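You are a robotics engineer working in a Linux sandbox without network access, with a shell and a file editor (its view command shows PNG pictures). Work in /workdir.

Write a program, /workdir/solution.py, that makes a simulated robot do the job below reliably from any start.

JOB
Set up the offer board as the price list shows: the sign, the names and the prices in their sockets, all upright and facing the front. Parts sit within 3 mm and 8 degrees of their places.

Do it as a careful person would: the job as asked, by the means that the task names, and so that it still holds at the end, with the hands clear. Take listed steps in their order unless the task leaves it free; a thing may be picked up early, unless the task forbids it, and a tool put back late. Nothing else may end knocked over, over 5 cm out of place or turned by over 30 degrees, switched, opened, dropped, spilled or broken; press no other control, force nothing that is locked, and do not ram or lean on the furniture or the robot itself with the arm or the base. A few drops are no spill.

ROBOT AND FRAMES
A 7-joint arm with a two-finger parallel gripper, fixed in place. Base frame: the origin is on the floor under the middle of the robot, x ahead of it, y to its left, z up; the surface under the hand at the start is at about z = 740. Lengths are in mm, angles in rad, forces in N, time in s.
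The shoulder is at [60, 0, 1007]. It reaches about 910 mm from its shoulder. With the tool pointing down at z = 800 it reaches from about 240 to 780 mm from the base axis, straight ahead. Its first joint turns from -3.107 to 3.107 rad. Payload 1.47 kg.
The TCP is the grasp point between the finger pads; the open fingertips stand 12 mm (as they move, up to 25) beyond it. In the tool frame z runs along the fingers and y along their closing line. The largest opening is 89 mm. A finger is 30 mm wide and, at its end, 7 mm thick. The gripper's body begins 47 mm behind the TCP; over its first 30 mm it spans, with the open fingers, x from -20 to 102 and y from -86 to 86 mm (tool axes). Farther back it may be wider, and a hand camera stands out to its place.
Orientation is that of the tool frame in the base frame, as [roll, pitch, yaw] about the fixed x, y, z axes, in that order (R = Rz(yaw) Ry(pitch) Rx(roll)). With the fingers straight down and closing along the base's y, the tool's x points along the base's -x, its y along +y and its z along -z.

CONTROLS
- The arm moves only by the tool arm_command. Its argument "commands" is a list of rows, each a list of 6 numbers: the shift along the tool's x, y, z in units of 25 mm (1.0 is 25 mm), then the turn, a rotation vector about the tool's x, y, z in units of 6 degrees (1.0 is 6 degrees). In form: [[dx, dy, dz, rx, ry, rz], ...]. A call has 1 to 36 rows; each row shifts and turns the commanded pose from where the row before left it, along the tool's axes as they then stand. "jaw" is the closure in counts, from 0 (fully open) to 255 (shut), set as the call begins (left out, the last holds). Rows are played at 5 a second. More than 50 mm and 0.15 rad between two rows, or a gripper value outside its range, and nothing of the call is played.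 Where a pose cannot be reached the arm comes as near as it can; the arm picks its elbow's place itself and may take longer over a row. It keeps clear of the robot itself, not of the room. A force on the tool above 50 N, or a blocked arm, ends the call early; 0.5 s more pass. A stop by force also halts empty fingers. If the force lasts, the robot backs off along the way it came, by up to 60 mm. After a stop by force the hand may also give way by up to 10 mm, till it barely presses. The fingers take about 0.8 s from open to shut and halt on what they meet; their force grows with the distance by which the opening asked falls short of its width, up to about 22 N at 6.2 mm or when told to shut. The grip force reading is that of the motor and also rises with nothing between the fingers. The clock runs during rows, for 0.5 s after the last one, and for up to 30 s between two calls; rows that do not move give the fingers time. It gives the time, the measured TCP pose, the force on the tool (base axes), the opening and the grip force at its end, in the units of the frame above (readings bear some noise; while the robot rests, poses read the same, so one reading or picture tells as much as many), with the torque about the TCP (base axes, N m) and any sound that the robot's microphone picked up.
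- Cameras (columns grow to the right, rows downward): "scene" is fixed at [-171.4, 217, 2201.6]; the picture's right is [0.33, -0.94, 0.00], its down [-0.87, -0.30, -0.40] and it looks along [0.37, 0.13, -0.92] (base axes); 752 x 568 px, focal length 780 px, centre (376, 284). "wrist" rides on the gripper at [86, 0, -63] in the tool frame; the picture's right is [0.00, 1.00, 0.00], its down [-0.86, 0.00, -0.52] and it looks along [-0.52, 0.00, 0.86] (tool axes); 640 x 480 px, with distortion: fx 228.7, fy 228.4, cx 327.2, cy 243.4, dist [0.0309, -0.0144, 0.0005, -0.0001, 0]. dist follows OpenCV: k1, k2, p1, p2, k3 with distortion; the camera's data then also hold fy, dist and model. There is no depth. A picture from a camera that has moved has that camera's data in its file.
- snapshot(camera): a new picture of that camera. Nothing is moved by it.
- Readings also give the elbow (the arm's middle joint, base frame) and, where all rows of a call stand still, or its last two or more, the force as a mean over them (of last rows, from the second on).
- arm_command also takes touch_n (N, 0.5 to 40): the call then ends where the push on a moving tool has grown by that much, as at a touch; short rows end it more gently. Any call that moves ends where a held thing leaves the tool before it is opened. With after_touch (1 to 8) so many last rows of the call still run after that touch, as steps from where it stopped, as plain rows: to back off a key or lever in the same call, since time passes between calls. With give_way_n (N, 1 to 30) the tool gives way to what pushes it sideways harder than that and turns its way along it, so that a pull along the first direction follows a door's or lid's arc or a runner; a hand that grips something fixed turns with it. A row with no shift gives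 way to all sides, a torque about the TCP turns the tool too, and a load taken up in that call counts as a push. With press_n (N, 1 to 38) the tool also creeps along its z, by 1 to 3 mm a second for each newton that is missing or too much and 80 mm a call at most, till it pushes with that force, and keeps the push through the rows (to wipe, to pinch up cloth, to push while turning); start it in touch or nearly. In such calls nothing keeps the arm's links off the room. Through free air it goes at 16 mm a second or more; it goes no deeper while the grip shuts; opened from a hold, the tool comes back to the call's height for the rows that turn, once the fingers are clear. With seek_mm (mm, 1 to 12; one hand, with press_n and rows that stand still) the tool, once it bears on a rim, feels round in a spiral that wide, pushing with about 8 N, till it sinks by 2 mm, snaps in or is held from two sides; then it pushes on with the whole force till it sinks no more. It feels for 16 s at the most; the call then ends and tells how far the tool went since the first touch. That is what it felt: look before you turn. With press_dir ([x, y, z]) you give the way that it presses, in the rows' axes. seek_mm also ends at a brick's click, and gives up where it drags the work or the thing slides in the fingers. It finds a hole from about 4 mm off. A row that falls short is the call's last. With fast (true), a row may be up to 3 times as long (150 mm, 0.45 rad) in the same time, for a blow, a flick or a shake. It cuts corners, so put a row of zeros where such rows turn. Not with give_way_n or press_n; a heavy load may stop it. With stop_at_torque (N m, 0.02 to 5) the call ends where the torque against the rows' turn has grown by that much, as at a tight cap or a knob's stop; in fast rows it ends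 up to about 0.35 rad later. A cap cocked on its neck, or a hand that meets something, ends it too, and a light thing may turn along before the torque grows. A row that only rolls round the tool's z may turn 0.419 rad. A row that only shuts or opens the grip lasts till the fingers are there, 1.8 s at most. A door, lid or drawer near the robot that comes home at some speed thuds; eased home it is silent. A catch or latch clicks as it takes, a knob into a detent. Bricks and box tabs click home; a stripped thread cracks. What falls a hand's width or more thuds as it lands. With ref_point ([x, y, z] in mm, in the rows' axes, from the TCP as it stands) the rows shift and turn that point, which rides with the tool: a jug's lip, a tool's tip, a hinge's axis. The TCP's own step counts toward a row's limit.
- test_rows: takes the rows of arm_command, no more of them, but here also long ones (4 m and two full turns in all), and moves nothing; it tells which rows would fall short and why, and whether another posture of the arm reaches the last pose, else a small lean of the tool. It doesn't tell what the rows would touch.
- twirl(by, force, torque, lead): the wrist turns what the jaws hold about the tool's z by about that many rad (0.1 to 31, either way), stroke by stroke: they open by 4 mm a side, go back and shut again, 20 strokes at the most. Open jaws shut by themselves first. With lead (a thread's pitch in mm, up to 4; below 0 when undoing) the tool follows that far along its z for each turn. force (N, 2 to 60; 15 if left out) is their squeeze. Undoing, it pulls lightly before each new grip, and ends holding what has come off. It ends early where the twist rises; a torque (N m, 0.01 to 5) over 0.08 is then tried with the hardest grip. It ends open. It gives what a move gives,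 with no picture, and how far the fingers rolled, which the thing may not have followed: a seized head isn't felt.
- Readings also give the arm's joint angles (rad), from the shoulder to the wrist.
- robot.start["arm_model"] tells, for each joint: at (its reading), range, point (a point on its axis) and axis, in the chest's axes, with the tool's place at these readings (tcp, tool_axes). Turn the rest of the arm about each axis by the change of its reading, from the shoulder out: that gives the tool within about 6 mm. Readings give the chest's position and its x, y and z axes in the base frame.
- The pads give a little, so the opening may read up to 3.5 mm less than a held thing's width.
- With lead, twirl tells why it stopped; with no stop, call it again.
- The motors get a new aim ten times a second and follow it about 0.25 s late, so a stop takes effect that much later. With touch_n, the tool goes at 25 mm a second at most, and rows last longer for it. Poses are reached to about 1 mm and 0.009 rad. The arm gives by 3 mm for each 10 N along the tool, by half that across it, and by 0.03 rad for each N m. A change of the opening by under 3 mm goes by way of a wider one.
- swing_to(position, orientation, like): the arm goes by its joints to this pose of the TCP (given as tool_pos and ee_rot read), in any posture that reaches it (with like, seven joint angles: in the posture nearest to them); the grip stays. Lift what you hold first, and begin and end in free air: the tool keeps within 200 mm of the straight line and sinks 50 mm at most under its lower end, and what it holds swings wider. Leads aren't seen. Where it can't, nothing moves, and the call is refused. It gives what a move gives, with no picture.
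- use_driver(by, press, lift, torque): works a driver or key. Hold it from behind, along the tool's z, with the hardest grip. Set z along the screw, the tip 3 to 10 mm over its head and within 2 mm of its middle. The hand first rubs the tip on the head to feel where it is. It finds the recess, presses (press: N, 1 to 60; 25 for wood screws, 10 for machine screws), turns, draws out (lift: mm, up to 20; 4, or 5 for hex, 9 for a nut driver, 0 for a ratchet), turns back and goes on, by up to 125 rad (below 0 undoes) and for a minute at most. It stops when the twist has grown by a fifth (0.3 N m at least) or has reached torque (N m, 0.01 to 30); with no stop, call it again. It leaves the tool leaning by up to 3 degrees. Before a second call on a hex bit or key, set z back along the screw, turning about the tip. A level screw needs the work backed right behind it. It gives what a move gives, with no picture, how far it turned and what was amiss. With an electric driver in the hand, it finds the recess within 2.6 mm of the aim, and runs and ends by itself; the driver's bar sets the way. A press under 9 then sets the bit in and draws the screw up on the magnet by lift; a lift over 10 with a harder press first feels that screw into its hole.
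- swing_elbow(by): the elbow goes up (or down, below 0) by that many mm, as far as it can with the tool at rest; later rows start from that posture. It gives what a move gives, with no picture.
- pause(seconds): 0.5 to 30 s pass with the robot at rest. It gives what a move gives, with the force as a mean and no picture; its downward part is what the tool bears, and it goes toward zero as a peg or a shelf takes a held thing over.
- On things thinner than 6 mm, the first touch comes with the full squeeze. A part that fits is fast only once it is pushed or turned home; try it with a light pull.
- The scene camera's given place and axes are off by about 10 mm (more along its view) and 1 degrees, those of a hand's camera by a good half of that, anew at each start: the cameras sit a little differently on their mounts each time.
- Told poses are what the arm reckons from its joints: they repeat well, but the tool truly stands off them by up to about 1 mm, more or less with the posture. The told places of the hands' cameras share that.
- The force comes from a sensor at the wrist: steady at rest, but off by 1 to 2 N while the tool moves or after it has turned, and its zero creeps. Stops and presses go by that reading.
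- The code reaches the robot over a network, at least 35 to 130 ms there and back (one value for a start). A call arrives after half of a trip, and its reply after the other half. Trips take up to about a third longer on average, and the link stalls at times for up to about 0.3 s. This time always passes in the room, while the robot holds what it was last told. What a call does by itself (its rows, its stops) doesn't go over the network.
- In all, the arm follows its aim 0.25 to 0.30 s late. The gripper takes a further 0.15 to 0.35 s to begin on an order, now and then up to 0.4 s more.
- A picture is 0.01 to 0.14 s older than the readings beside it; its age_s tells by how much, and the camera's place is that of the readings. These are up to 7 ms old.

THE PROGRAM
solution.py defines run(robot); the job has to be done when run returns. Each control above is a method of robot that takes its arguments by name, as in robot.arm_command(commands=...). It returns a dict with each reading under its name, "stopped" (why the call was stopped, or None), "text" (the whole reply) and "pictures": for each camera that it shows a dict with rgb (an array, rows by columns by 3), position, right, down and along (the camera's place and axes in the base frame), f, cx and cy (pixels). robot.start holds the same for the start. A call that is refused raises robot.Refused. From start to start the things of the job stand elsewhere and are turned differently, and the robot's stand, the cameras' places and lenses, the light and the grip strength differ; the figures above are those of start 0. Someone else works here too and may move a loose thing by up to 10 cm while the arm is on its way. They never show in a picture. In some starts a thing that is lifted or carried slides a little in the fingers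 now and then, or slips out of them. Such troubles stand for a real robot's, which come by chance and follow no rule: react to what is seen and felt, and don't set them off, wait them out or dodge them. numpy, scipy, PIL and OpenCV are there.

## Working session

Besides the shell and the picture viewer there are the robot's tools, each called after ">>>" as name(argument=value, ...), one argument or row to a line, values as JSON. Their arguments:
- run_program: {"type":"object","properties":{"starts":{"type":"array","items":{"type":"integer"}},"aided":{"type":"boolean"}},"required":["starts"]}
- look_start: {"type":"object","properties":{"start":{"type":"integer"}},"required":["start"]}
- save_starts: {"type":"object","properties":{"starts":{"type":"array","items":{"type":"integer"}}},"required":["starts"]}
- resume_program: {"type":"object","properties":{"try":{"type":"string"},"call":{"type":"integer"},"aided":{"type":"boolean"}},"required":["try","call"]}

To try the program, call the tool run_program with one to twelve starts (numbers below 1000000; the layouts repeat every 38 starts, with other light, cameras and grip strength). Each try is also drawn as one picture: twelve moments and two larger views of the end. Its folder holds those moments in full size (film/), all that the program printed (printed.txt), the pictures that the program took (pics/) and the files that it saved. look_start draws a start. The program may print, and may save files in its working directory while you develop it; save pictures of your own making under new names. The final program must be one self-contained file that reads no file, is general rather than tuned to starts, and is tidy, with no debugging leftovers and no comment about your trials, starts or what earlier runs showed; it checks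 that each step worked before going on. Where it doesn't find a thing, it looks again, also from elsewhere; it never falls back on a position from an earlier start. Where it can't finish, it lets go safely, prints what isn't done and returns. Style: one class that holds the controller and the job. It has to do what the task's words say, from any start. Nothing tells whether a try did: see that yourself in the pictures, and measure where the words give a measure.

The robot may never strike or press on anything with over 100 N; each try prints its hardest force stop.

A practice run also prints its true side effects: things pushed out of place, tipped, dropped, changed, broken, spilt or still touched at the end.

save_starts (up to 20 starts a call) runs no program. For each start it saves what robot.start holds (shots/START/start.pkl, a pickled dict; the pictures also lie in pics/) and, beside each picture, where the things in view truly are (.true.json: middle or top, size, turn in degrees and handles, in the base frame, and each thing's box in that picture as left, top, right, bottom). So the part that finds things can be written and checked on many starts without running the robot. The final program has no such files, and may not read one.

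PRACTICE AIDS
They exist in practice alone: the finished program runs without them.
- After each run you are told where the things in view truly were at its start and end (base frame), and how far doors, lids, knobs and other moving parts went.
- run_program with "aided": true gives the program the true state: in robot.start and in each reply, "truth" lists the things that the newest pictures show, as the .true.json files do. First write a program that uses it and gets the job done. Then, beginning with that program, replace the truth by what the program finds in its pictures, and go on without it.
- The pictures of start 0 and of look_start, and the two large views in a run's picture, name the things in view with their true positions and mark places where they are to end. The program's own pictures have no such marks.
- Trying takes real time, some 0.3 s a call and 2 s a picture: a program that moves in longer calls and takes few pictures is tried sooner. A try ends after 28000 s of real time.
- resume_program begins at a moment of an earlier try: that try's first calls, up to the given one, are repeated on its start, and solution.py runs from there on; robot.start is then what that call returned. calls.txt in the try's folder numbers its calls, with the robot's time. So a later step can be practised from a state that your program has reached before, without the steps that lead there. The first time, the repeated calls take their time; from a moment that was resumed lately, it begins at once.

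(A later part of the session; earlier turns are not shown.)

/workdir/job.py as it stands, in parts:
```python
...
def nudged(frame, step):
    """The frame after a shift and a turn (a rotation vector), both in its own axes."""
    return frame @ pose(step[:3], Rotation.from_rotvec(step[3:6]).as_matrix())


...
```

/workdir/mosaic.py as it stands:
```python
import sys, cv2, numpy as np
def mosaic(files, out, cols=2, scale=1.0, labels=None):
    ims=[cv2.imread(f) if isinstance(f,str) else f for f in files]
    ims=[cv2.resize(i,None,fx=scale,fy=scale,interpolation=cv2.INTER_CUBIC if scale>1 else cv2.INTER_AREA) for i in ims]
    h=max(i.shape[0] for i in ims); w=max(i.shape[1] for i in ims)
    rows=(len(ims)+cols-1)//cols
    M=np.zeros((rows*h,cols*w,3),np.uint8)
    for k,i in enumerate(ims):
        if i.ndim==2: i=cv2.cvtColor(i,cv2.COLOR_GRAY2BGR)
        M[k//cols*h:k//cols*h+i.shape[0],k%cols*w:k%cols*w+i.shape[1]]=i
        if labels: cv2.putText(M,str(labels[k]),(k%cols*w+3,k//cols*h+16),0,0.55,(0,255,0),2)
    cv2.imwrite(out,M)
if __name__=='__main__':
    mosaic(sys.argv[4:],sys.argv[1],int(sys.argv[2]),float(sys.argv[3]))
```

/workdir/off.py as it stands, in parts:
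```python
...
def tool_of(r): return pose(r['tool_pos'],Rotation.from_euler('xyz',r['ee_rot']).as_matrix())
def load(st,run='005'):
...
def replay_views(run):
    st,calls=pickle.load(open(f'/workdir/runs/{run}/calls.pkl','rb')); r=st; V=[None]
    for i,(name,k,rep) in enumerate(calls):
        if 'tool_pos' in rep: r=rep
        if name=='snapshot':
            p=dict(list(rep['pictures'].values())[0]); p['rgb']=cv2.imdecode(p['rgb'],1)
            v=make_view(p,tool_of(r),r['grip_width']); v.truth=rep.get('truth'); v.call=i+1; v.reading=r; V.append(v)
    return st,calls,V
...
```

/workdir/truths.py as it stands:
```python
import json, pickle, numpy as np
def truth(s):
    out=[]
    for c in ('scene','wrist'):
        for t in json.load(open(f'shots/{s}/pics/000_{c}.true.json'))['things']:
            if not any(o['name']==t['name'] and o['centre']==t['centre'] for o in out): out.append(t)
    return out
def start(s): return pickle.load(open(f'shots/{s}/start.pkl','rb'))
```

>>> run_program(
  starts=[0,3,13,14,7,19,25,37],
  aided=true,
)

```text
start 0: the program ran to its end; ended at 680 s after 374 calls; force stops 0; side effects: none; picture: runs/009_start0/film.png
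truly, at the start (base frame, mm): offer board middle [414.0, 400.0, 798.0], turned -45.0 degrees; offer sign middle [264.0, 646.0, 772.0], turned -45.0 degrees; soy sauce name block middle [245.0, 561.0, 762.0], turned 66.0 degrees; number seven block middle [416.0, 138.0, 758.0], turned 18.0 degrees; number nine block middle [275.0, 241.0, 758.0], turned 101.0 degrees; number five block middle [382.0, 220.0, 758.0], turned 97.0 degrees; oyster sauce name block middle [190.0, 337.0, 758.0], turned -47.0 degrees; number five block middle [811.0, 73.0, 758.0], turned -56.0 degrees; number eight block middle [693.0, 459.0, 758.0], turned -178.0 degrees; number zero block middle [350.0, 175.0, 758.0], turned 150.0 degrees; sugar name block middle [349.0, 662.0, 758.0], turned -23.0 degrees; number three block middle [607.0, 422.0, 758.0], turned -156.0 degrees; number six block middle [501.0, 268.0, 758.0], turned 53.0 degrees; number zero block middle [702.0, -38.0, 758.0], turned 78.0 degrees; number two block middle [530.0, 127.0, 762.0], turned -64.0 degrees; number one block middle [618.0, 132.0, 762.0], turned -44.0 degrees
truly, at the end (base frame, mm): offer board middle [414.0, 400.0, 798.0], turned -45.0 degrees; offer sign middle [475.0, 461.0, 874.0], turned -45.0 degrees; soy sauce name block middle [386.0, 477.0, 831.0], turned -45.0 degrees; number seven block middle [447.0, 415.0, 831.0], turned -45.0 degrees; number nine block middle [483.0, 379.0, 831.0], turned -45.0 degrees; number five block middle [405.0, 375.0, 799.0], turned -45.0 degrees; oyster sauce name block middle [345.0, 435.0, 799.0], turned -45.0 degrees; number five block middle [512.0, 351.0, 831.0], turned -45.0 degrees; number eight block middle [442.0, 338.0, 799.0], turned -45.0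 degrees; number zero block middle [429.0, 269.0, 767.0], turned -45.0 degrees; sugar name block middle [304.0, 395.0, 767.0], turned -45.0 degrees; number three block middle [365.0, 333.0, 767.0], turned -45.0 degrees; number six block middle [402.0, 296.0, 767.0], turned -45.0 degrees; number zero block middle [471.0, 309.0, 799.0], turned -45.0 degrees; number two block middle [530.0, 127.0, 762.0], turned -64.0 degrees; number tray middle [597.0, 153.0, 746.0], turned -44.0 degrees
'5': the part cannot be set in as it is held
cpu 42 s, robot 680 s, 74 pictures

start 3: the program ran to its end; ended at 167 s after 86 calls; force stops 0; side effects: none; picture: runs/009_start3/film.png
truly, at the start (base frame, mm): offer board middle [414.0, 400.0, 798.0], turned -45.0 degrees; offer sign middle [220.0, 619.0, 772.0], turned 103.0 degrees; soy sauce name block middle [226.0, 348.0, 758.0], turned -106.0 degrees; number seven block middle [446.0, 567.0, 758.0], turned 63.0 degrees; number nine block middle [322.0, 210.0, 758.0], turned 159.0 degrees; number five block middle [594.0, 16.0, 762.0], turned -41.0 degrees; oyster sauce name block middle [69.0, 432.0, 758.0], turned -72.0 degrees; number five block middle [237.0, 270.0, 758.0], turned -47.0 degrees; number eight block middle [603.0, 360.0, 758.0], turned 137.0 degrees; number zero block middle [479.0, 38.0, 758.0], turned -87.0 degrees; sugar name block middle [313.0, 696.0, 758.0], turned 126.0 degrees; number three block middle [292.0, 253.0, 758.0], turned 8.0 degrees; number six block middle [342.0, 287.0, 758.0], turned -29.0 degrees; number zero block middle [393.0, 145.0, 758.0], turned 9.0 degrees; number two block middle [516.0, 127.0, 762.0], turned -65.0 degrees; number tray middle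 [583.0, 152.0, 746.0], turned -45.0 degrees
truly, at the end (base frame, mm): offer board middle [414.0, 400.0, 798.0], turned -45.0 degrees; offer sign middle [220.0, 619.0, 772.0], turned 103.0 degrees; soy sauce name block middle [226.0, 348.0, 758.0], turned -106.0 degrees; number seven block middle [446.0, 567.0, 758.0], turned 63.0 degrees; number nine block middle [322.0, 210.0, 758.0], turned 159.0 degrees; number five block middle [594.0, 16.0, 762.0], turned -41.0 degrees; oyster sauce name block middle [69.0, 432.0, 758.0], turned -72.0 degrees; number five block middle [237.0, 270.0, 758.0], turned -47.0 degrees; number eight block middle [603.0, 360.0, 758.0], turned 137.0 degrees; number zero block middle [479.0, 38.0, 758.0], turned -87.0 degrees; sugar name block middle [303.0, 395.0, 767.0], turned -45.0 degrees; number three block middle [365.0, 334.0, 767.0], turned -45.0 degrees; number six block middle [412.0, 310.0, 765.0], turned 16.0 degrees; number zero block middle [393.0, 145.0, 758.0], turned 9.0 degrees; number two block middle [516.0, 127.0, 762.0], turned -65.0 degrees; number tray middle [583.0, 152.0, 746.0], turned -45.0 degrees
'6': the part slipped out of the fingers
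solution.py", line 1605, in run
    OfferBoardJob(spy).run()
    ~~~~~~~~~~~~~~~~~~~~~~^^
  File "solution.py", line 1562, in run
    self.recover()
    ~~~~~~~~~~~~^^
  File "solution.py", line 1543, in recover
    self.move(shifted(self.tool, 40 * Z))
    ~~~~~~~~~^^^^^^^^^^^^^^^^^^^^^^^^^^^^
  File "solution.py", line 823, in move
    return self.play(self.rows_through(waypoints, stride), **options)
           ~~~~~~~~~^^^^^^^^^^^^^^^^^^^^^^^^^^^^^^^^^^^^^^^^^^^^^^^^^
  File "solution.py", line 818, in play
    raise RuntimeError(f"the arm was stopped: {stopped}")
RuntimeError: the arm was stopped: stopped in row 1: the held thing left the tool; the commanded pose is now the measured one

cpu 13 s, robot 166 s, 20 pictures

start 13: the program ran to its end; ended at 98 s after 49 calls; force stops 0; side effects: ob sugar is still touched; picture: runs/009_start13/film.png
truly, at the start (base frame, mm): offer board middle [389.0, 434.0, 798.0], turned -43.0 degrees; offer sign middle [228.0, 681.0, 772.0], turned -45.0 degrees; soy sauce name block middle [156.0, 654.0, 762.0], turned -24.0 degrees; number seven block middle [479.0, 33.0, 758.0], turned -85.0 degrees; number nine block middle [616.0, -53.0, 758.0], turned 155.0 degrees; number five block middle [324.0, 187.0, 758.0], turned -163.0 degrees; oyster sauce name block middle [57.0, 442.0, 749.0], turned 110.0 degrees; number five block middle [258.0, 358.0, 758.0], turned -111.0 degrees; number eight block middle [448.0, 97.0, 758.0], turned -171.0 degrees; number zero block middle [577.0, 105.0, 762.0], turned 66.0 degrees; sugar name block middle [182.0, 403.0, 758.0], turned 148.0 degrees; number three block middle [677.0, 403.0, 758.0], turned -63.0 degrees; number six block middle [335.0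, 288.0, 758.0], turned 119.0 degrees; number zero block middle [695.0, 108.0, 758.0], turned 164.0 degrees; number two block middle [481.0, 163.0, 762.0], turned -65.0 degrees; number one block middle [569.0, 166.0, 762.0], turned -45.0 degrees
truly, at the end (base frame, mm): offer board middle [388.0, 433.0, 798.0], turned -44.0 degrees; offer sign middle [228.0, 681.0, 772.0], turned -45.0 degrees; soy sauce name block middle [156.0, 654.0, 762.0], turned -24.0 degrees; number seven block middle [479.0, 33.0, 758.0], turned -85.0 degrees; number nine block middle [616.0, -53.0, 758.0], turned 155.0 degrees; number five block middle [324.0, 187.0, 758.0], turned -163.0 degrees; oyster sauce name block middle [57.0, 442.0, 749.0], turned 110.0 degrees; number five block middle [258.0, 358.0, 758.0], turned -111.0 degrees; number eight block middle [448.0, 97.0, 758.0], turned -171.0 degrees; number zero block middle [577.0, 105.0, 762.0], turned 66.0 degrees; sugar name block middle [278.0, 426.0, 767.0], turned -44.0 degrees; number three block middle [677.0, 403.0, 758.0], turned -63.0 degrees; number six block middle [335.0, 288.0, 758.0], turned 119.0 degrees; number zero block middle [695.0, 108.0, 758.0], turned 164.0 degrees; name tray middle [152.0, 605.0, 746.0], turned -45.0 degrees; vinegar name block middle [93.0, 588.0, 762.0], turned -51.0 degrees
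Traceback (most recent call last):
  File "solution.py", line 1605, in run
    OfferBoardJob(spy).run()
    ~~~~~~~~~~~~~~~~~~~~~~^^
  File "solution.py", line 1556, in run
    self.serve(socket)
    ~~~~~~~~~~^^^^^^^^
  File "solution.py", line 1538, in serve
    self.insert(socket)
    ~~~~~~~~~~~^^^^^^^^
  File "solution.py", line 1500, in insert
    self.log("  sought", round(self.height_over(seat), 1), step_between(self.holding(seat), self.tool)[:2], self.reading["stopped"][:70])  # DEV
                                                                                                            ~~~~~~~~~~~~~~~~~~~~~~~^^^^^
TypeError: 'NoneType' object is not subscriptable

cpu 10 s, robot 98 s, 15 pictures

start 14: the program ran to its end; ended at 101 s after 47 calls; force stops 0; side effects: ob sugar is still touched; picture: runs/009_start14/film.png
truly, at the start (base frame, mm): offer board middle [334.0, 420.0, 798.0], turned -46.0 degrees; offer sign middle [193.0, 646.0, 772.0], turned -45.0 degrees; soy sauce name block middle [142.0, 350.0, 758.0], turned -163.0 degrees; number seven block middle [260.0, 212.0, 758.0], turned 133.0 degrees; number nine block middle [585.0, 288.0, 758.0], turned -169.0 degrees; number five block middle [535.0, 45.0, 762.0], turned 37.0 degrees; oyster sauce name block middle [231.0, 280.0, 758.0], turned 21.0 degrees; number five block middle [633.0, 17.0, 758.0], turned 61.0 degrees; number eight block middle [571.0, 83.0, 762.0], turned -94.0 degrees; number zero block middle [359.0, 214.0, 749.0], turned -135.0 degrees; sugar name block middle [88.0, 655.0, 762.0], turned -131.0 degrees; number three block middle [386.0, 70.0, 758.0], turned 172.0 degrees; number six block middle [487.0, -6.0, 758.0], turned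 141.0 degrees; number zero block middle [524.0, -84.0, 758.0], turned -106.0 degrees; number two block middle [445.0, 127.0, 762.0], turned -65.0 degrees; number one block middle [534.0, 131.0, 762.0], turned -45.0 degrees
truly, at the end (base frame, mm): offer board middle [333.0, 418.0, 798.0], turned -45.0 degrees; offer sign middle [193.0, 646.0, 772.0], turned -45.0 degrees; soy sauce name block middle [142.0, 350.0, 758.0], turned -163.0 degrees; number seven block middle [260.0, 212.0, 758.0], turned 133.0 degrees; number five block middle [535.0, 45.0, 762.0], turned 37.0 degrees; oyster sauce name block middle [231.0, 280.0, 758.0], turned 21.0 degrees; number five block middle [633.0, 17.0, 758.0], turned 61.0 degrees; number eight block middle [571.0, 83.0, 762.0], turned -94.0 degrees; number zero block middle [359.0, 214.0, 749.0], turned -135.0 degrees; sugar name block middle [223.0, 414.0, 767.0], turned -45.0 degrees; number three block middle [386.0, 70.0, 758.0], turned 172.0 degrees; number six block middle [487.0, -6.0, 758.0], turned 141.0 degrees; number zero block middle [524.0, -84.0, 758.0], turned -106.0 degrees; name tray middle [117.0, 569.0, 746.0], turned -45.0 degrees; vinegar name block middle [58.0, 553.0, 762.0], turned -51.0 degrees; number two block middle [445.0, 127.0, 762.0], turned -65.0 degrees
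Traceback (most recent call last):
  File "solution.py", line 1605, in run
    OfferBoardJob(spy).run()
    ~~~~~~~~~~~~~~~~~~~~~~^^
  File "solution.py", line 1556, in run
    self.serve(socket)
    ~~~~~~~~~~^^^^^^^^
  File "solution.py", line 1538, in serve
    self.insert(socket)
    ~~~~~~~~~~~^^^^^^^^
  File "solution.py", line 1500, in insert
    self.log("  sought", round(self.height_over(seat), 1), step_between(self.holding(seat), self.tool)[:2], self.reading["stopped"][:70])  # DEV
                                                                                                            ~~~~~~~~~~~~~~~~~~~~~~~^^^^^
TypeError: 'NoneType' object is not subscriptable

cpu 11 s, robot 101 s, 13 pictures

start 7: the program ran to its end; ended at 667 s after 368 calls; force stops 0; side effects: none; picture: runs/009_start7/film.png
truly, at the start (base frame, mm): offer board middle [503.0, 528.0, 798.0], turned -140.0 degrees; offer sign middle [273.0, 727.0, 772.0], turned -52.0 degrees; soy sauce name block middle [259.0, 397.0, 758.0], turned 0.0 degrees; number seven block middle [646.0, 364.0, 758.0], turned 75.0 degrees; number nine block middle [515.0, 293.0, 762.0], turned 139.0 degrees; number five block middle [572.0, 313.0, 762.0], turned 4.0 degrees; oyster sauce name block middle [374.0, 344.0, 758.0], turned -1.0 degrees; number five block middle [703.0, 84.0, 758.0], turned -127.0 degrees; number eight block middle [443.0, 302.0, 758.0], turned 132.0 degrees; number zero block middle [778.0, 175.0, 758.0], turned -12.0 degrees; sugar name block middle [185.0, 660.0, 762.0], turned -35.0 degrees; number three block middle [289.0, 310.0, 758.0], turned 113.0 degrees; number six block middle [359.0, 231.0, 758.0], turned -26.0 degrees; number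 zero block middle [422.0, 184.0, 758.0], turned 115.0 degrees; vinegar name block middle [128.0, 652.0, 762.0], turned -58.0 degrees; name tray middle [188.0, 661.0, 746.0], turned -52.0 degrees
truly, at the end (base frame, mm): offer board middle [503.0, 525.0, 798.0], turned -139.0 degrees; offer sign middle [560.0, 459.0, 874.0], turned -139.0 degrees; soy sauce name block middle [581.0, 547.0, 831.0], turned -139.0 degrees; number seven block middle [517.0, 491.0, 831.0], turned -139.0 degrees; number nine block middle [477.0, 456.0, 831.0], turned -139.0 degrees; number five block middle [479.0, 535.0, 799.0], turned -139.0 degrees; oyster sauce name block middle [543.0, 591.0, 799.0], turned -139.0 degrees; number five block middle [447.0, 430.0, 831.0], turned -139.0 degrees; number eight block middle [439.0, 501.0, 799.0], turned -139.0 degrees; number zero block middle [410.0, 475.0, 799.0], turned -139.0 degrees; sugar name block middle [506.0, 635.0, 767.0], turned -139.0 degrees; number three block middle [441.0, 579.0, 767.0], turned -139.0 degrees; number six block middle [402.0, 545.0, 767.0], turned -139.0 degrees; number zero block middle [371.0, 518.0, 767.0], turned -139.0 degrees; name tray middle [188.0, 661.0, 746.0], turned -52.0 degrees; price list middle [338.0, 906.0, 873.0], turned -49.0 degrees
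'0': the part cannot be set in as it is held
'7': the part cannot be set in as it is held
cpu 33 s, robot 666 s, 71 pictures

start 19: the program ran to its end; ended at 296 s after 129 calls; force stops 0; side effects: ob digit7 is still touched; picture: runs/009_start19/film.png
truly, at the start (base frame, mm): offer board middle [471.0, 515.0, 798.0], turned -141.0 degrees; offer sign middle [264.0, 716.0, 772.0], turned -45.0 degrees; soy sauce name block middle [86.0, 495.0, 758.0], turned 150.0 degrees; number seven block middle [680.0, 15.0, 758.0], turned 159.0 degrees; number nine block middle [414.0, 327.0, 758.0], turned 148.0 degrees; number five block middle [426.0, 149.0, 758.0], turned -25.0 degrees; oyster sauce name block middle [100.0, 740.0, 749.0], turned 45.0 degrees; number five block middle [629.0, 296.0, 762.0], turned 89.0 degrees; number eight block middle [391.0, 269.0, 758.0], turned -176.0 degrees; number zero block middle [354.0, 299.0, 758.0], turned -100.0 degrees; sugar name block middle [293.0, 790.0, 758.0], turned -32.0 degrees; number three block middle [742.0, 25.0, 758.0], turned 0.0 degrees; number six block middle [542.0, 46.0, 758.0], turned 9.0 degrees; number zero block middle [658.0, 149.0, 762.0], turned 108.0 degrees; number two block middle [516.0, 198.0, 762.0], turned -65.0 degrees; number one block middle [605.0, 202.0, 762.0], turned -45.0 degrees
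truly, at the end (base frame, mm): offer board middle [471.0, 513.0, 798.0], turned -140.0 degrees; offer sign middle [264.0, 716.0, 772.0], turned -45.0 degrees; soy sauce name block middle [86.0, 495.0, 758.0], turned 150.0 degrees; number seven block middle [680.0, 15.0, 758.0], turned 159.0 degrees; number nine block middle [414.0, 327.0, 758.0], turned 148.0 degrees; number five block middle [426.0, 149.0, 758.0], turned -25.0 degrees; oyster sauce name block middle [100.0, 740.0, 749.0], turned 45.0 degrees; number five block middle [629.0, 296.0, 762.0], turned 89.0 degrees; number eight block middle [391.0, 269.0, 758.0], turned -176.0 degrees; number zero block middle [339.0, 508.0, 767.0], turned -140.0 degrees; sugar name block middle [484.0, 630.0, 771.0], turned -141.0 degrees; number three block middle [410.0, 568.0, 767.0], turned -140.0 degrees; number six block middle [371.0, 535.0, 767.0], turned -140.0 degrees; number zero block middle [658.0, 149.0, 762.0], turned 108.0 degrees; name tray middle [187.0, 640.0, 746.0], turned -45.0 degrees; vinegar name block middle [129.0, 624.0, 762.0], turned -51.0 degrees
Traceback (most recent call last):
  File "solution.py", line 1605, in run
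    OfferBoardJob(spy).run()
    ~~~~~~~~~~~~~~~~~~~~~~^^
  File "solution.py", line 1556, in run
    self.serve(socket)
    ~~~~~~~~~~^^^^^^^^
  File "solution.py", line 1538, in serve
    self.insert(socket)
    ~~~~~~~~~~~^^^^^^^^
  File "solution.py", line 1500, in insert
    self.log("  sought", round(self.height_over(seat), 1), step_between(self.holding(seat), self.tool)[:2], self.reading["stopped"][:70])  # DEV
                                                                                                            ~~~~~~~~~~~~~~~~~~~~~~~^^^^^
TypeError: 'NoneType' object is not subscriptable

cpu 61 s, robot 296 s, 29 pictures

start 25: the program ran to its end; ended at 196 s after 93 calls; force stops 0; side effects: ob digit4 is still touched; picture: runs/009_start25/film.png
truly, at the start (base frame, mm): offer board middle [366.0, 371.0, 798.0], turned -43.0 degrees; offer sign middle [228.0, 610.0, 772.0], turned -45.0 degrees; soy sauce name block middle [191.0, 472.0, 762.0], turned -113.0 degrees; number seven block middle [463.0, -16.0, 758.0], turned -61.0 degrees; number nine block middle [592.0, 131.0, 762.0], turned -171.0 degrees; number five block middle [725.0, -81.0, 758.0], turned -145.0 degrees; oyster sauce name block middle [189.0, 303.0, 758.0], turned 164.0 degrees; number five block middle [245.0, 198.0, 758.0], turned 136.0 degrees; number eight block middle [318.0, 88.0, 758.0], turned 143.0 degrees; number zero block middle [740.0, -23.0, 758.0], turned 77.0 degrees; sugar name block middle [121.0, 592.0, 762.0], turned -136.0 degrees; number three block middle [643.0, -108.0, 758.0], turned -166.0 degrees; number six block middle [324.0, 160.0, 758.0], turned 150.0 degrees; number zero block middle [390.0, 71.0, 758.0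], turned -110.0 degrees; number two block middle [481.0, 92.0, 762.0], turned -65.0 degrees; number one block middle [569.0, 95.0, 762.0], turned -45.0 degrees
truly, at the end (base frame, mm): offer board middle [370.0, 399.0, 798.0], turned -47.0 degrees; offer sign middle [228.0, 610.0, 772.0], turned -45.0 degrees; soy sauce name block middle [191.0, 472.0, 762.0], turned -113.0 degrees; number seven block middle [463.0, -16.0, 758.0], turned -61.0 degrees; number five block middle [725.0, -81.0, 758.0], turned -145.0 degrees; oyster sauce name block middle [189.0, 303.0, 758.0], turned 164.0 degrees; number five block middle [245.0, 198.0, 758.0], turned 136.0 degrees; number eight block middle [318.0, 88.0, 758.0], turned 143.0 degrees; number zero block middle [740.0, -23.0, 758.0], turned 77.0 degrees; sugar name block middle [260.0, 398.0, 767.0], turned -47.0 degrees; number three block middle [318.0, 335.0, 767.0], turned -47.0 degrees; number six block middle [354.0, 297.0, 767.0], turned -46.0 degrees; number zero block middle [390.0, 71.0, 758.0], turned -110.0 degrees; number two block middle [481.0, 92.0, 762.0], turned -65.0 degrees; number tray middle [548.0, 117.0, 746.0], turned -45.0 degrees; number one block middle [569.0, 95.0, 762.0], turned -45.0 degrees
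Traceback (most recent call last):
  File "solution.py", line 1605, in run
    OfferBoardJob(spy).run()
    ~~~~~~~~~~~~~~~~~~~~~~^^
  File "solution.py", line 1556, in run
    self.serve(socket)
    ~~~~~~~~~~^^^^^^^^
  File "solution.py", line 1538, in serve
    self.insert(socket)
    ~~~~~~~~~~~^^^^^^^^
  File "solution.py", line 1500, in insert
    self.log("  sought", round(self.height_over(seat), 1), step_between(self.holding(seat), self.tool)[:2], self.reading["stopped"][:70])  # DEV
                                                                                                            ~~~~~~~~~~~~~~~~~~~~~~~^^^^^
TypeError: 'NoneType' object is not subscriptable

cpu 13 s, robot 196 s, 22 pictures

start 37: the program ran to its end; ended at 64 s after 40 calls; force stops 0; side effects: none; picture: runs/009_start37/film.png
truly, at the start (base frame, mm): offer board middle [471.0, 427.0, 798.0], turned -44.0 degrees; offer sign middle [289.0, 677.0, 772.0], turned -42.0 degrees; soy sauce name block middle [355.0, 765.0, 758.0], turned 118.0 degrees; number seven block middle [277.0, 330.0, 758.0], turned -179.0 degrees; number nine block middle [743.0, -48.0, 758.0], turned 105.0 degrees; number five block middle [837.0, 79.0, 758.0], turned -30.0 degrees; oyster sauce name block middle [112.0, 560.0, 762.0], turned -52.0 degrees; number five block middle [466.0, 117.0, 758.0], turned 82.0 degrees; number eight block middle [703.0, 334.0, 758.0], turned -98.0 degrees; number zero block middle [353.0, 252.0, 758.0], turned 76.0 degrees; sugar name block middle [186.0, 630.0, 762.0], turned -43.0 degrees; number three block middle [790.0, 7.0, 758.0], turned 69.0 degrees; number six block middle [404.0, 263.0, 758.0], turned -47.0 degrees; number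 zero block middle [531.0, 58.0, 758.0], turned -10.0 degrees; name tray middle [216.0, 597.0, 746.0], turned -42.0 degrees; vinegar name block middle [158.0, 578.0, 762.0], turned -48.0 degrees
truly, at the end (base frame, mm): offer board middle [471.0, 427.0, 798.0], turned -44.0 degrees; offer sign middle [289.0, 677.0, 772.0], turned -42.0 degrees; soy sauce name block middle [355.0, 765.0, 758.0], turned 118.0 degrees; number seven block middle [277.0, 330.0, 758.0], turned -179.0 degrees; number nine block middle [743.0, -48.0, 758.0], turned 105.0 degrees; number five block middle [837.0, 79.0, 758.0], turned -30.0 degrees; oyster sauce name block middle [112.0, 560.0, 762.0], turned -52.0 degrees; number five block middle [466.0, 117.0, 758.0], turned 82.0 degrees; number eight block middle [703.0, 334.0, 758.0], turned -98.0 degrees; number zero block middle [353.0, 252.0, 758.0], turned 76.0 degrees; sugar name block middle [361.0, 420.0, 767.0], turned -44.0 degrees; number three block middle [790.0, 7.0, 758.0], turned 69.0 degrees; number six block middle [404.0, 263.0, 758.0], turned -47.0 degrees; number zero block middle [531.0, 58.0, 758.0], turned -10.0 degrees; name tray middle [216.0, 597.0, 746.0], turned -42.0 degrees; vinegar name block middle [158.0, 578.0, 762.0], turned -48.0 degrees
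'SUGAR': the part slipped out of the fingers
solution.py", line 1605, in run
    OfferBoardJob(spy).run()
    ~~~~~~~~~~~~~~~~~~~~~~^^
  File "solution.py", line 1562, in run
    self.recover()
    ~~~~~~~~~~~~^^
  File "solution.py", line 1543, in recover
    self.move(shifted(self.tool, 40 * Z))
    ~~~~~~~~~^^^^^^^^^^^^^^^^^^^^^^^^^^^^
  File "solution.py", line 823, in move
    return self.play(self.rows_through(waypoints, stride), **options)
           ~~~~~~~~~^^^^^^^^^^^^^^^^^^^^^^^^^^^^^^^^^^^^^^^^^^^^^^^^^
  File "solution.py", line 818, in play
    raise RuntimeError(f"the arm was stopped: {stopped}")
RuntimeError: the arm was stopped: stopped in row 1: the held thing left the tool; the commanded pose is now the measured one

cpu 9 s, robot 64 s, 12 pictures
```

```bash
cd /workdir && cat > lg.sh <<'E'
#!/bin/bash
grep -v "^  new\|^  gone\|^calibrate\|^  board [0-9]\|^furn\|^  File\|^    \|^Traceback\|^$" runs/$1/log.txt | awk '/^-- picture/{printf "[%s] ",$3; next}{print}' | cut -c1-${3:-170} | tail -n ${2:-20}
E
chmod +x lg.sh; for s in 3 13 14 19 25 37; do echo "=== $s"; ./lg.sh 009_start$s 22; done
cat > cl.py <<'E'
import pickle,sys,numpy as np
np.set_printoptions(precision=1,suppress=True,linewidth=200)
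st,calls=pickle.load(open(f'runs/{sys.argv[1]}/calls.pkl','rb')); a=int(sys.argv[2]); b=int(sys.argv[3]) if len(sys.argv)>3 else len(calls)
if a<0: a+=len(calls)+1
for i in range(a,b+1):
    n,k,r=calls[i-1]
    if n in('test_rows',): continue
    o={x:y for x,y in k.items() if x not in('commands','press_dir','like','orientation')}
    print(i,n,len(k.get('commands',[])) or '',o or '',*(r.get(x,'') for x in('time','tool_pos','ft_force','grip_width')),(r.get('stopped') or '')[:75],{x:y for x,y in r.items() if x not in ('stopped','text','time','tool_pos','ee_rot','ft_force','torque','grip_width','finger_force','joint angles','elbow',"joints allow a turn about the tool's z of",'chest position','chest axes','truth','pictures')} or '')
E
for s in 3 13 14 37; do echo == $s; python cl.py 009_start$s -6; done
```

```text
=== 3
[10] serve 0 SUGAR [313 695 758|yaw 126 up 0.00 0.00 1.00]
[11] move [313 695 759|yaw 126 up 0.00 -0.00 1.00] [315 693 784|yaw 126 up 0.17 0.00 -0.98] opening 36 to 0 [302 395 793|yaw -45 up 0.17 0.00 -0.98] grip [-2.6  0.  25.8]
picked 17.8 18.0
[12]   hold 0.91 [ 0.7  0.6 -0.6] 0.2
  line up [-24.6   0.9 128.4  -0.2   0.3   0.3]
  lowered 0.5 [-0.3  0.1]
[13] serve 1 3 [292 251 759|yaw 8 up -0.00 -0.00 1.00]
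[14] move [292 252 758|yaw 9 up -0.00 -0.00 1.00] [290 251 780|yaw -171 up 0.00 -0.00 -1.00] opening 36 to 1 [363 334 789|yaw 135 up -0.00 0.00 -1.00] grip [-2.  0. 22.]
picked 17.8 18.0
[15]   hold 0.86 [-0.4 -0.5 -0.4] 0.3
  line up [  0.7   0.8 129.8   0.1   0.1   0.4]
  lowered 0.3 [-0.3  0.6]
[16] serve 2 6 [341 286 758|yaw -29 up 0.00 -0.00 1.00]
[17] [18] [19] move [342 286 758|yaw -29 up -0.00 -0.00 1.00] [340 287 784|yaw 151 up 0.00 -0.00 -1.00] opening 36 to 2 [400 297 793|yaw 135 up -0.00 0.00 -1.00] grip [-2
picked 17.8 18.0
[20]   hold 0.91 [-0.2 -0.8 -0.1] 0.1
  line up [ -0.1   0.6 131.7   0.1   0.1   0.2]
MISHAP the part slipped out of the fingers [400 298 822|yaw 135 up -0.00 -0.00 -1.00]
STOPPED arm_command stopped in row 1: the held thing left the tool; the commanded pose is now the measured one
RuntimeError: the part slipped out of the fingers
During handling of the above exception, another exception occurred:
RuntimeError: the arm was stopped: stopped in row 1: the held thing left the tool; the commanded pose is now the measured one
=== 13
[1] [2] [3] [4] [5] [6] [7] [8] [9] examine name [182 403 758|yaw 148 up -0.00 0.00 1.00] 1
[10] examine name [182 403 758|yaw 148 up -0.00 0.00 1.00] 2
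[11] serve 0 SUGAR [182 403 759|yaw 148 up -0.00 0.00 1.00]
[12] [13] move [182 403 759|yaw 148 up 0.00 0.00 1.00] [182 403 781|yaw 148 up 0.00 -0.00 -1.00] opening 36 to 0 [279 425 789|yaw -43 up -0.00 0.00 -1.00] grip [ 0.  0. 2
picked 17.9 18.0
[14]   hold 0.89 [-0.9  0.8  0.1] 0.5
  line up [  0.3  -1.2 129.7  -0.1   0.3  -0. ]
  lowered 5.5 [-0.4 -0.7]
[15]   hold 0.87 [ 0.7  0.6 -0.8] 0.1
TypeError: 'NoneType' object is not subscriptable
=== 14
[1] [2] [3] [4] [5] [6] [7] [8] [9] examine name [141 350 758|yaw -162 up 0.00 0.00 1.00] 1
[10] serve 0 SUGAR [86 653 762|yaw -130 up 0.00 -0.00 1.00]
[11] move [86 654 762|yaw -131 up 0.00 -0.00 1.00] [86 654 784|yaw -131 up 0.00 0.00 -1.00] opening 36 to 0 [223 416 789|yaw -46 up -0.00 0.00 -1.00] grip [ 0.  0. 22.]
picked 18.0 18.0
[12]   hold 0.85 [0.4 0.1 0. ] 0.2
  line up [ -0.2   0.9 130.4  -0.4  -0.2   0.2]
  lowered 6.8 [-0.2  0.2]
[13]   hold 0.89 [-0.6  0.2  0.1] 0.0
TypeError: 'NoneType' object is not subscriptable
=== 19
[18] examine digit [516 199 763|yaw -64 up 0.00 0.00 1.00] 1
[19] examine digit [604 203 763|yaw -38 up 0.00 0.00 1.00] 1
[20] serve 1 3 [741 26 759|yaw 0 up 0.00 -0.00 1.00]
[21] move [742 26 759|yaw -1 up -0.00 -0.00 1.00] [742 26 781|yaw -1 up -0.00 0.00 -1.00] opening 36 to 1 [410 570 789|yaw -141 up -0.00 0.00 -1.00] grip [ 0.  0. 22.]
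picked 17.9 18.0
[22]   hold 0.97 [1.2 0.6 1.4] 0.9
  line up [  1.7  -0.4 129.1  -0.2  -0.7  -0.2]
  lowered -0.7 [-0.7  0.1]
[23] serve 2 6 [543 47 759|yaw 8 up 0.00 0.00 1.00]
[24] move [542 47 759|yaw 7 up -0.00 -0.00 1.00] [542 47 781|yaw 7 up -0.00 0.00 -1.00] opening 36 to 2 [370 537 789|yaw -141 up -0.00 0.00 -1.00] grip [ 0.  0. 22.]
picked 17.9 18.0
[25]   hold 1.0 [0.8 0.5 1. ] 0.7
  line up [  1.   -0.1 129.3  -0.2  -0.2  -0.2]
  lowered -0.1 [-0.3 -0.1]
[26] serve 3 0 [354 300 759|yaw -101 up 0.00 -0.00 1.00]
[27] move [353 299 759|yaw -100 up 0.00 -0.00 1.00] [354 301 781|yaw -100 up 0.00 0.00 -1.00] opening 36 to 3 [340 513 789|yaw -141 up -0.00 0.00 -1.00] grip [-2.  0. 22.
picked 17.9 18.0
[28]   hold 0.95 [-0.1  0.5  0.9] 0.8
  line up [  0.8  -0.7 129.7  -0.2  -1.    0.1]
  lowered 5.2 [-0.2  0.7]
[29]   hold 0.83 [-0.5  0.2  0. ] 0.2
TypeError: 'NoneType' object is not subscriptable
=== 25
[11] [12] move [120 592 762|yaw -136 up 0.00 0.00 1.00] [120 592 784|yaw -136 up 0.00 -0.00 -1.00] opening 36 to 0 [262 399 789|yaw -46 up -0.00 0.00 -1.00] grip [ 0.  0.
picked 18.0 18.0
[13]   hold 0.85 [ 0.3  0.7 -0.3] 0.2
  line up [ -0.8   1.  130.   -0.3  -0.    0. ]
  lowered 0.4 [ 0.3 -0.3]
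[14] serve 1 3 [643 -107 758|yaw -165 up -0.00 0.00 1.00]
[15] [16] move [642 -108 758|yaw -165 up 0.00 0.00 1.00] [642 -108 780|yaw -165 up 0.00 -0.00 -1.00] opening 36 to 1 [321 337 789|yaw -46 up -0.00 0.00 -1.00] grip [ 0.  
picked 18.0 18.0
[17]   hold 0.88 [-0.5  0.8 -1.3] 0.2
  line up [ -0.4   0.1 131.3   0.1  -0.1  -0.2]
  lowered 5.8 [-0.4 -0.7]
STOPPED arm_command stopped in row 2: it sank and bears again, or is held from two sides; the commanded pose is now the measured one
[18]   hold 0.69 [ 0.4 -0.1 -1.2] 0.0
  sought 1.3 [0.3 0.8] stopped in row 2: it sank and bears again, or is held from two sides; 
[19] serve 2 6 [324 161 758|yaw 150 up 0.00 -0.00 1.00]
[20] move [324 160 758|yaw 152 up 0.00 0.00 1.00] [327 159 780|yaw 152 up 0.17 -0.00 -0.98] opening 36 to 2 [355 301 789|yaw -46 up 0.17 0.00 -0.98] grip [-2.6  0.  21.8]
picked 18.0 18.0
[21]   hold 0.88 [ 0.1  0.7 -0.5] 0.6
  line up [-21.9  -0.7 128.2   0.2  -0.4   0.1]
  lowered 6.5 [ 1.5 -0.2]
[22]   hold 0.68 [ 0.9  0.2 -0.6] 0.8
TypeError: 'NoneType' object is not subscriptable
=== 37
[1] [2] [3] [4] [5] [6] [7] [8] [9] examine name [186 630 763|yaw -44 up 0.00 0.00 1.00] 1
[10] serve 0 SUGAR [187 630 763|yaw -43 up 0.00 -0.00 1.00]
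[11] move [187 630 763|yaw -43 up 0.00 -0.00 1.00] [187 630 785|yaw -43 up 0.00 0.00 -1.00] opening 36 to 0 [362 420 789|yaw -44 up -0.00 0.00 -1.00] grip [ 0.  0. 22.]
picked 18.0 18.0
[12]   hold 0.84 [ 0.2 -0.3 -0. ] 0.6
  line up [ -1.    1.  128.6   0.    0.9   0.2]
SOUND ['heard: thud']
MISHAP the part slipped out of the fingers [361 421 819|yaw -44 up 0.01 0.01 -1.00]
STOPPED arm_command stopped in row 1: the held thing left the tool; the commanded pose is now the measured one
RuntimeError: the part slipped out of the fingers
During handling of the above exception, another exception occurred:
RuntimeError: the arm was stopped: stopped in row 1: the held thing left the tool; the commanded pose is now the measured one
== 3
81 arm_command 3  160.2 [340.1, 286.9, 809.6] [0.1, -0.1, -0.5] 17.8  
83 arm_command 10  162.9 [399.4, 298.0, 925.0] [-0.1, 0.2, -0.4] 17.8  {'mean force': [0.08, 0.27, -0.32]}
84 snapshot  {'camera': 'wrist'}      {'taken': ''}
85 arm_command 7  165.7 [399.7, 297.6, 822.2] [-0.1, 0.1, 0.2] 0.0  
86 arm_command 2  166.5 [399.7, 298.1, 822.8] [0.4, 0.5, 0.2] 0.0 stopped in row 1: the held thing left the tool; the commanded pose is now t {'stopped in row 1': 'the held thing left the tool; the commanded pose is now the measured one'}
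== 13
44 snapshot  {'camera': 'wrist'}      {'taken': ''}
45 arm_command 7  77.8 [279.4, 425.4, 817.8] [-0.3, 0.2, -1.7] 17.9  
46 arm_command 4 {'touch_n': 5} 79.2 [280.6, 426.0, 801.9] [-0.4, -0.1, 0.0] 17.9  
47 arm_command 7 {'touch_n': 5} 80.7 [280.4, 426.2, 795.1] [0.1, -0.3, -0.6] 17.9 stopped in row 5: the force on the tool changed by as much as was asked; th {'stopped in row 5': "the force on the tool changed by as much as was asked; the commanded pose now lies on the row's line, as far along as the tool got"}
48 arm_command 2 {'press_n': 10, 'seek_mm': 4} 98.1 [278.3, 426.3, 789.4] [4.5, -6.9, 8.7] 17.9  {'mean force': [0.34, -0.29, 7.23], 'the tool went since the first touch': [-2.1, 0.2, -0.3]}
49 snapshot  {'camera': 'wrist'}      {'taken': ''}
== 14
42 snapshot  {'camera': 'wrist'}      {'taken': ''}
43 arm_command 7  80.2 [223.2, 415.7, 818.1] [2.8, 5.1, -0.9] 18.0  
44 arm_command 4 {'touch_n': 5} 81.7 [222.6, 416.4, 800.3] [0.1, 0.2, -0.1] 18.0  
45 arm_command 7 {'touch_n': 5} 83.2 [222.6, 416.2, 795.5] [0.1, -0.8, 1.0] 18.0 stopped in row 5: the force on the tool changed by as much as was asked; th {'stopped in row 5': "the force on the tool changed by as much as was asked; the commanded pose now lies on the row's line, as far along as the tool got"}
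46 arm_command 2 {'press_n': 10, 'seek_mm': 4} 100.8 [222.9, 413.1, 789.2] [-0.6, -1.6, 11.6] 18.0  {'mean force': [0.06, 1.0, 7.16], 'the tool went since the first touch': [-0.5, -2.6, -0.1]}
47 snapshot  {'camera': 'wrist'}      {'taken': ''}
== 37
35 arm_command 3  56.8 [186.0, 630.0, 809.5] [0.1, -0.4, -0.4] 18.0  
37 arm_command 16  60.7 [362.8, 420.4, 918.3] [-0.2, 0.0, -0.6] 18.0  {'mean force': [-0.01, -0.26, -0.34]}
38 snapshot  {'camera': 'wrist'}      {'taken': ''}
39 arm_command 6  63.2 [360.9, 420.6, 818.9] [-0.1, -0.2, -0.1] 0.0  {'heard': 'thud'}
40 arm_command 2  64.0 [360.5, 421.1, 819.4] [-0.2, 0.4, 0.6] 0.0 stopped in row 1: the held thing left the tool; the commanded pose is now t {'stopped in row 1': 'the held thing left the tool; the commanded pose is now the measured one'}
```

```bash
cd /workdir && ./lg.sh 009_start19 200 | head -24; for s in 0 7; do echo == $s; ./lg.sh 009_start$s 300 | grep -B4 -A3 "MISHAP\|UNTANGLE\|SHORT"; ./lg.sh 009_start$s 300 | grep "lowered\|sought" | cut -c1-40 | tr '\n' ';'; done
cat > t28.py <<'E'
from off import *
for run in ('009_start0','009_start7'):
    st,calls=pickle.load(open(f'runs/{run}/calls.pkl','rb')); cmd=None; out=[]
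    for i,(n,k,r) in enumerate(calls):
        if 'tool_pos' not in r: continue
        T=tool_of(r)
        if n!='arm_command' or r['stopped'] or cmd is None or 'press_n' in k: cmd=T; out.append('|'); continue
        for row in k['commands']: cmd=nudged(cmd,np.array(row)*np.repeat((25,np.radians(6)),3))
        if 40<i<110: out.append('%d%s%s'%(len(k['commands']),'t' if 'touch_n' in k else '',(T-cmd)[:3,3].round(1)))
    print(' '.join(out))
E
python t28.py
```

```text
[1] [2] [3] [4] [5] [6] [7] [8] [9] examine name [100 741 750|yaw 44 up 0.00 -1.00 0.00] 1
[10] examine name [128 625 763|yaw -51 up -0.00 0.00 1.00] 1
[11] examine name [293 790 759|yaw -32 up 0.00 0.00 1.00] 1
[12] serve 0 SUGAR [293 790 759|yaw -32 up -0.00 -0.00 1.00]
[13] [14] [15] move [293 791 759|yaw -32 up 0.00 -0.00 1.00] [320 768 783|yaw 108 up 0.50 -0.00 -0.87] opening 73 to 0 [448 602 791|yaw 39 up 0.50 0.00 -0.87] grip [36.5 
picked 17.9 18.0
[16]   hold 0.72 [-0.3 -0.4  2.9] 0.6
  line up [-63.4   0.3 108.6   0.1  -0.7   0. ]
  lowered 7.4 [4.1 0.1]
STOPPED arm_command stopped in row 2: it sank and bears again, or is held from two sides; the commanded pose is now the measured one
[17]   hold 0.75 [ 2.1 -0.4  0.7] 0.7
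  sought 2.7 [ 0.3 -0.1] stopped in row 2: it sank and bears again, or is held from two sides; 
[18] examine digit [516 199 763|yaw -64 up 0.00 0.00 1.00] 1
[19] examine digit [604 203 763|yaw -38 up 0.00 0.00 1.00] 1
[20] serve 1 3 [741 26 759|yaw 0 up 0.00 -0.00 1.00]
[21] move [742 26 759|yaw -1 up -0.00 -0.00 1.00] [742 26 781|yaw -1 up -0.00 0.00 -1.00] opening 36 to 1 [410 570 789|yaw -141 up -0.00 0.00 -1.00] grip [ 0.  0. 22.]
picked 17.9 18.0
[22]   hold 0.97 [1.2 0.6 1.4] 0.9
  line up [  1.7  -0.4 129.1  -0.2  -0.7  -0.2]
  lowered -0.7 [-0.7  0.1]
[23] serve 2 6 [543 47 759|yaw 8 up 0.00 0.00 1.00]
[24] move [542 47 759|yaw 7 up -0.00 -0.00 1.00] [542 47 781|yaw 7 up -0.00 0.00 -1.00] opening 36 to 2 [370 537 789|yaw -141 up -0.00 0.00 -1.00] grip [ 0.  0. 22.]
picked 17.9 18.0
[25]   hold 1.0 [0.8 0.5 1. ] 0.7
== 0
[61] serve 11 5 [810 73 759|yaw -57 up -0.00 -0.00 1.00]
[62] move [810 72 759|yaw -56 up 0.00 0.00 1.00] [800 65 791|yaw -146 up -0.34 -0.00 -0.94] opening 44 to 11 [504 343 864|yaw -135 up -0.34 0.00 -0.94] grip [  0.  -11.1 
picked 25.9 26.0
[63]   hold 0.98 [ 0.1  0.2 -0.3] 0.2
MISHAP the part cannot be set in as it is held [504 344 932|yaw -135 up -0.34 -0.01 -0.94]
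[64]   board searched None
  hold 0.98 [-0.4  0.4  0.3] 0.4
  lowered 0.3 [-0.7 -0. ]
  lowered 0.7 [ 0.5 -0.1];  lowered 0.4 [0.2 0.3];  lowered 1.0 [-0.1  0.2];  lowered 1.3 [ 0.4 -0.1];  lowered 0.3 [-0.2  0. ];  lowered 0.3 [-0.4  0.1];  lowered 0.2 [ 0.3 -0.5];  lowered 0.1 [ 0.4 -0. ];  lowered 0.4 [ 0.1 -0.7];  lowered -0.4 [-0.1 -0.3];  lowered 0.6 [-0.1  0.1];  lowered 0.3 [-0.7 -0. ];  lowered 0.1 [-0.  -0.7];  lowered -0.5 [-0.2  0. ];== 7
[39] serve 7 0 [779 175 759|yaw -11 up -0.00 0.00 1.00]
[40] move [779 176 759|yaw -12 up 0.00 -0.00 1.00] [776 165 791|yaw -102 up -0.34 -0.00 -0.94] opening 44 to 7 [403 485 831|yaw 131 up -0.34 0.00 -0.94] grip [  0.  -11.1
picked 25.9 26.0
[41]   hold 0.59 [-0.2  0.6 -0.8] 0.3
MISHAP the part cannot be set in as it is held [402 484 931|yaw 131 up -0.34 -0.00 -0.94]
[42]   hold 0.96 [-0.1 -0.6  0.5] 0.4
  lowered -0.5 [ 0.4 -1.1]
[43] serve 7 0 [379 314 759|yaw 45 up 0.00 -0.00 1.00]
--
[49] serve 9 7 [647 364 758|yaw 76 up -0.00 -0.00 1.00]
[50] move [647 364 759|yaw 74 up 0.00 -0.00 1.00] [648 370 781|yaw -106 up -0.00 -0.00 -1.00] opening 36 to 9 [514 488 853|yaw 41 up -0.00 0.00 -1.00] grip [ 6.  0. 22.]
picked 17.9 18.0
[51]   hold 0.96 [2.1 0.7 0. ] 1.1
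MISHAP the part cannot be set in as it is held [513 488 923|yaw 41 up 0.00 0.00 -1.00]
[52]   hold 0.97 [ 0.3  0.5 -0.7] 0.5
  lowered 0.6 [0.4 0. ]
[53] serve 9 7 [292 409 759|yaw -120 up -0.00 0.00 1.00]
  lowered 0.1 [ 1.  -0.4];  lowered -0.3 [0.2 0.3];  lowered 4.7 [-0.3  0.6];  sought -0.1 [ 2.4 -1.7] stopped in row;  lowered 4.8 [ 0.5 -0.2];  sought 0.0 [-2.8  3. ] stopped in row ;  lowered 0.8 [ 0.3 -0.2];  lowered -0.3 [ 0.7 -0.1];  lowered -0.1 [0.1 0.4];  lowered -0.5 [ 0.4 -1.1];  lowered 1.5 [0.7 0. ];  lowered 0.2 [ 1.  -0.8];  lowered 0.6 [0.4 0. ];  lowered -0.4 [0.2 0.5];  lowered 4.3 [ 0.  -0.2];  sought -1.0 [-2.8  1. ] stopped in row;  lowered 0.2 [0.7 0.3];  lowered 8.6 [ 2.7 -0.2];  sought 2.8 [ 1.3 -0.3] stopped in row ;| | | | | | 3[-1.7  0.3 -0.8] 3[-1.8  0.2 -1.5] 21[-0.9  0.7 -2.1] 7[-1.5  0.5 -2.4] 4t[-1.6  0.4 -1.8] | 2[0. 0. 0.] 5[ 0.1  0.  -0.9] 4[ 0.   0.1 -0.2] 10[ 0.2  0.6 -0.1] 8[-0.5  0.5  0.4] 10[0.1 1.  0.4] 11[ 0.2  0.  -0.2] 10[-0.5  0.6  0.4] 21[-0.7  0.2 -0.8] 2[-0.5  0.1 -0.8] 21[-0.8 -0.2 -0.8] 3[-0.9  0.1 -0.4] 1[-0.8  0.5 -0.5] 11t[-0.6  0.6 -0.5] 3[-0.5  0.6 -0.2] 3[-0.9  0.4 -0.8] 25[-0.4  1.  -0.5] 7[-0.5  0.9 -0.9] 4t[-0.9  0.4 -0.7] | 2[ 0.  -0.3  0. ] 5[ 0.  -0.3  0.1] 3[ 0.1 -0.2 -0.2] 14[-0.2  0.6 -0.5] 3[-0.2  0.6 -0.4] 1[ 0.6  0.3 -0.6] 11t[-0.2  0.2 -0.5] 3[-0.3  0.3 -0.4] 3[ 0.2  0.7 -0.9] 23[ 0.7  0.5 -1.1] 7[ 0.  -0.1 -0.7] 4t[-0.1 -0.1 -1.3] | 2[0.1 0.  0. ] 5[ 0.5  0.3 -0.6] 3[-0.2  0.2 -0.1] 15[ 0.5 -0.1 -1. ] | | | | | | | | | | |
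| | | | | | | 4[-0.1 -0.8  0.1] 21[ 0.9 -2.   1. ] 2[ 1.2 -1.8  1.2] 13[ 1.1 -1.5  1. ] 3[ 1.  -1.6  1. ] 1[ 1.2 -2.3  1.4] 12t[ 1.2 -2.6  0.8] 3[ 1.1 -2.7  1.7] 3[ 1.3 -2.7  0.7] 24[ 0.4 -1.1  0.5] 7[-0.2 -1.6  0.7] 4t[-0.4 -1.1  0.2] | 2[-0.1 -0.1  0. ] 5[ 0.5 -0.6 -0.1] 3[ 0.4 -0.5 -0.1] 26[ 0.6 -0.6 -0. ] 34[ 1.6 -0.8  0. ] 34[ 1.  -0.1  0.3] 34[ 1.1 -0.1  0.3] 3[ 1.1 -0.1  0.3] 1[ 0.8  0.2 -0.5] 11t[0.8 0.5 0.4] 3[0.8 0.5 0.5] 3[ 0.4  0.1 -0.2] 36[-0.2  0.2 -0.1] 7[ 0.3  0.3 -0.2] 6[-0.2  0.  -0.2] 4t[-0.6  0.4 -0.6] | | 2[ 0.   0.  -0.9] 5[ 0.3 -0.5 -0.4] 3[ 0.1 -0.4 -0.6] 36[ 0.7 -0.5 -1.3] 9[ 0.9 -0.3 -0.8] 3[ 0.9 -0.2 -0.8] 1[ 1.   0.1 -1.4] 11t[ 0.5  0.3 -0.5] 3[ 0.6  0.2 -0.5] 3[ 0.5 -0.1 -0.6] 30[ 0.4 -0.2 -0.1] 6[ 0.3 -0.5 -1. ] 4t[ 0.6  0.4 -0.6] | | | | | | | | | | | | | | |
```

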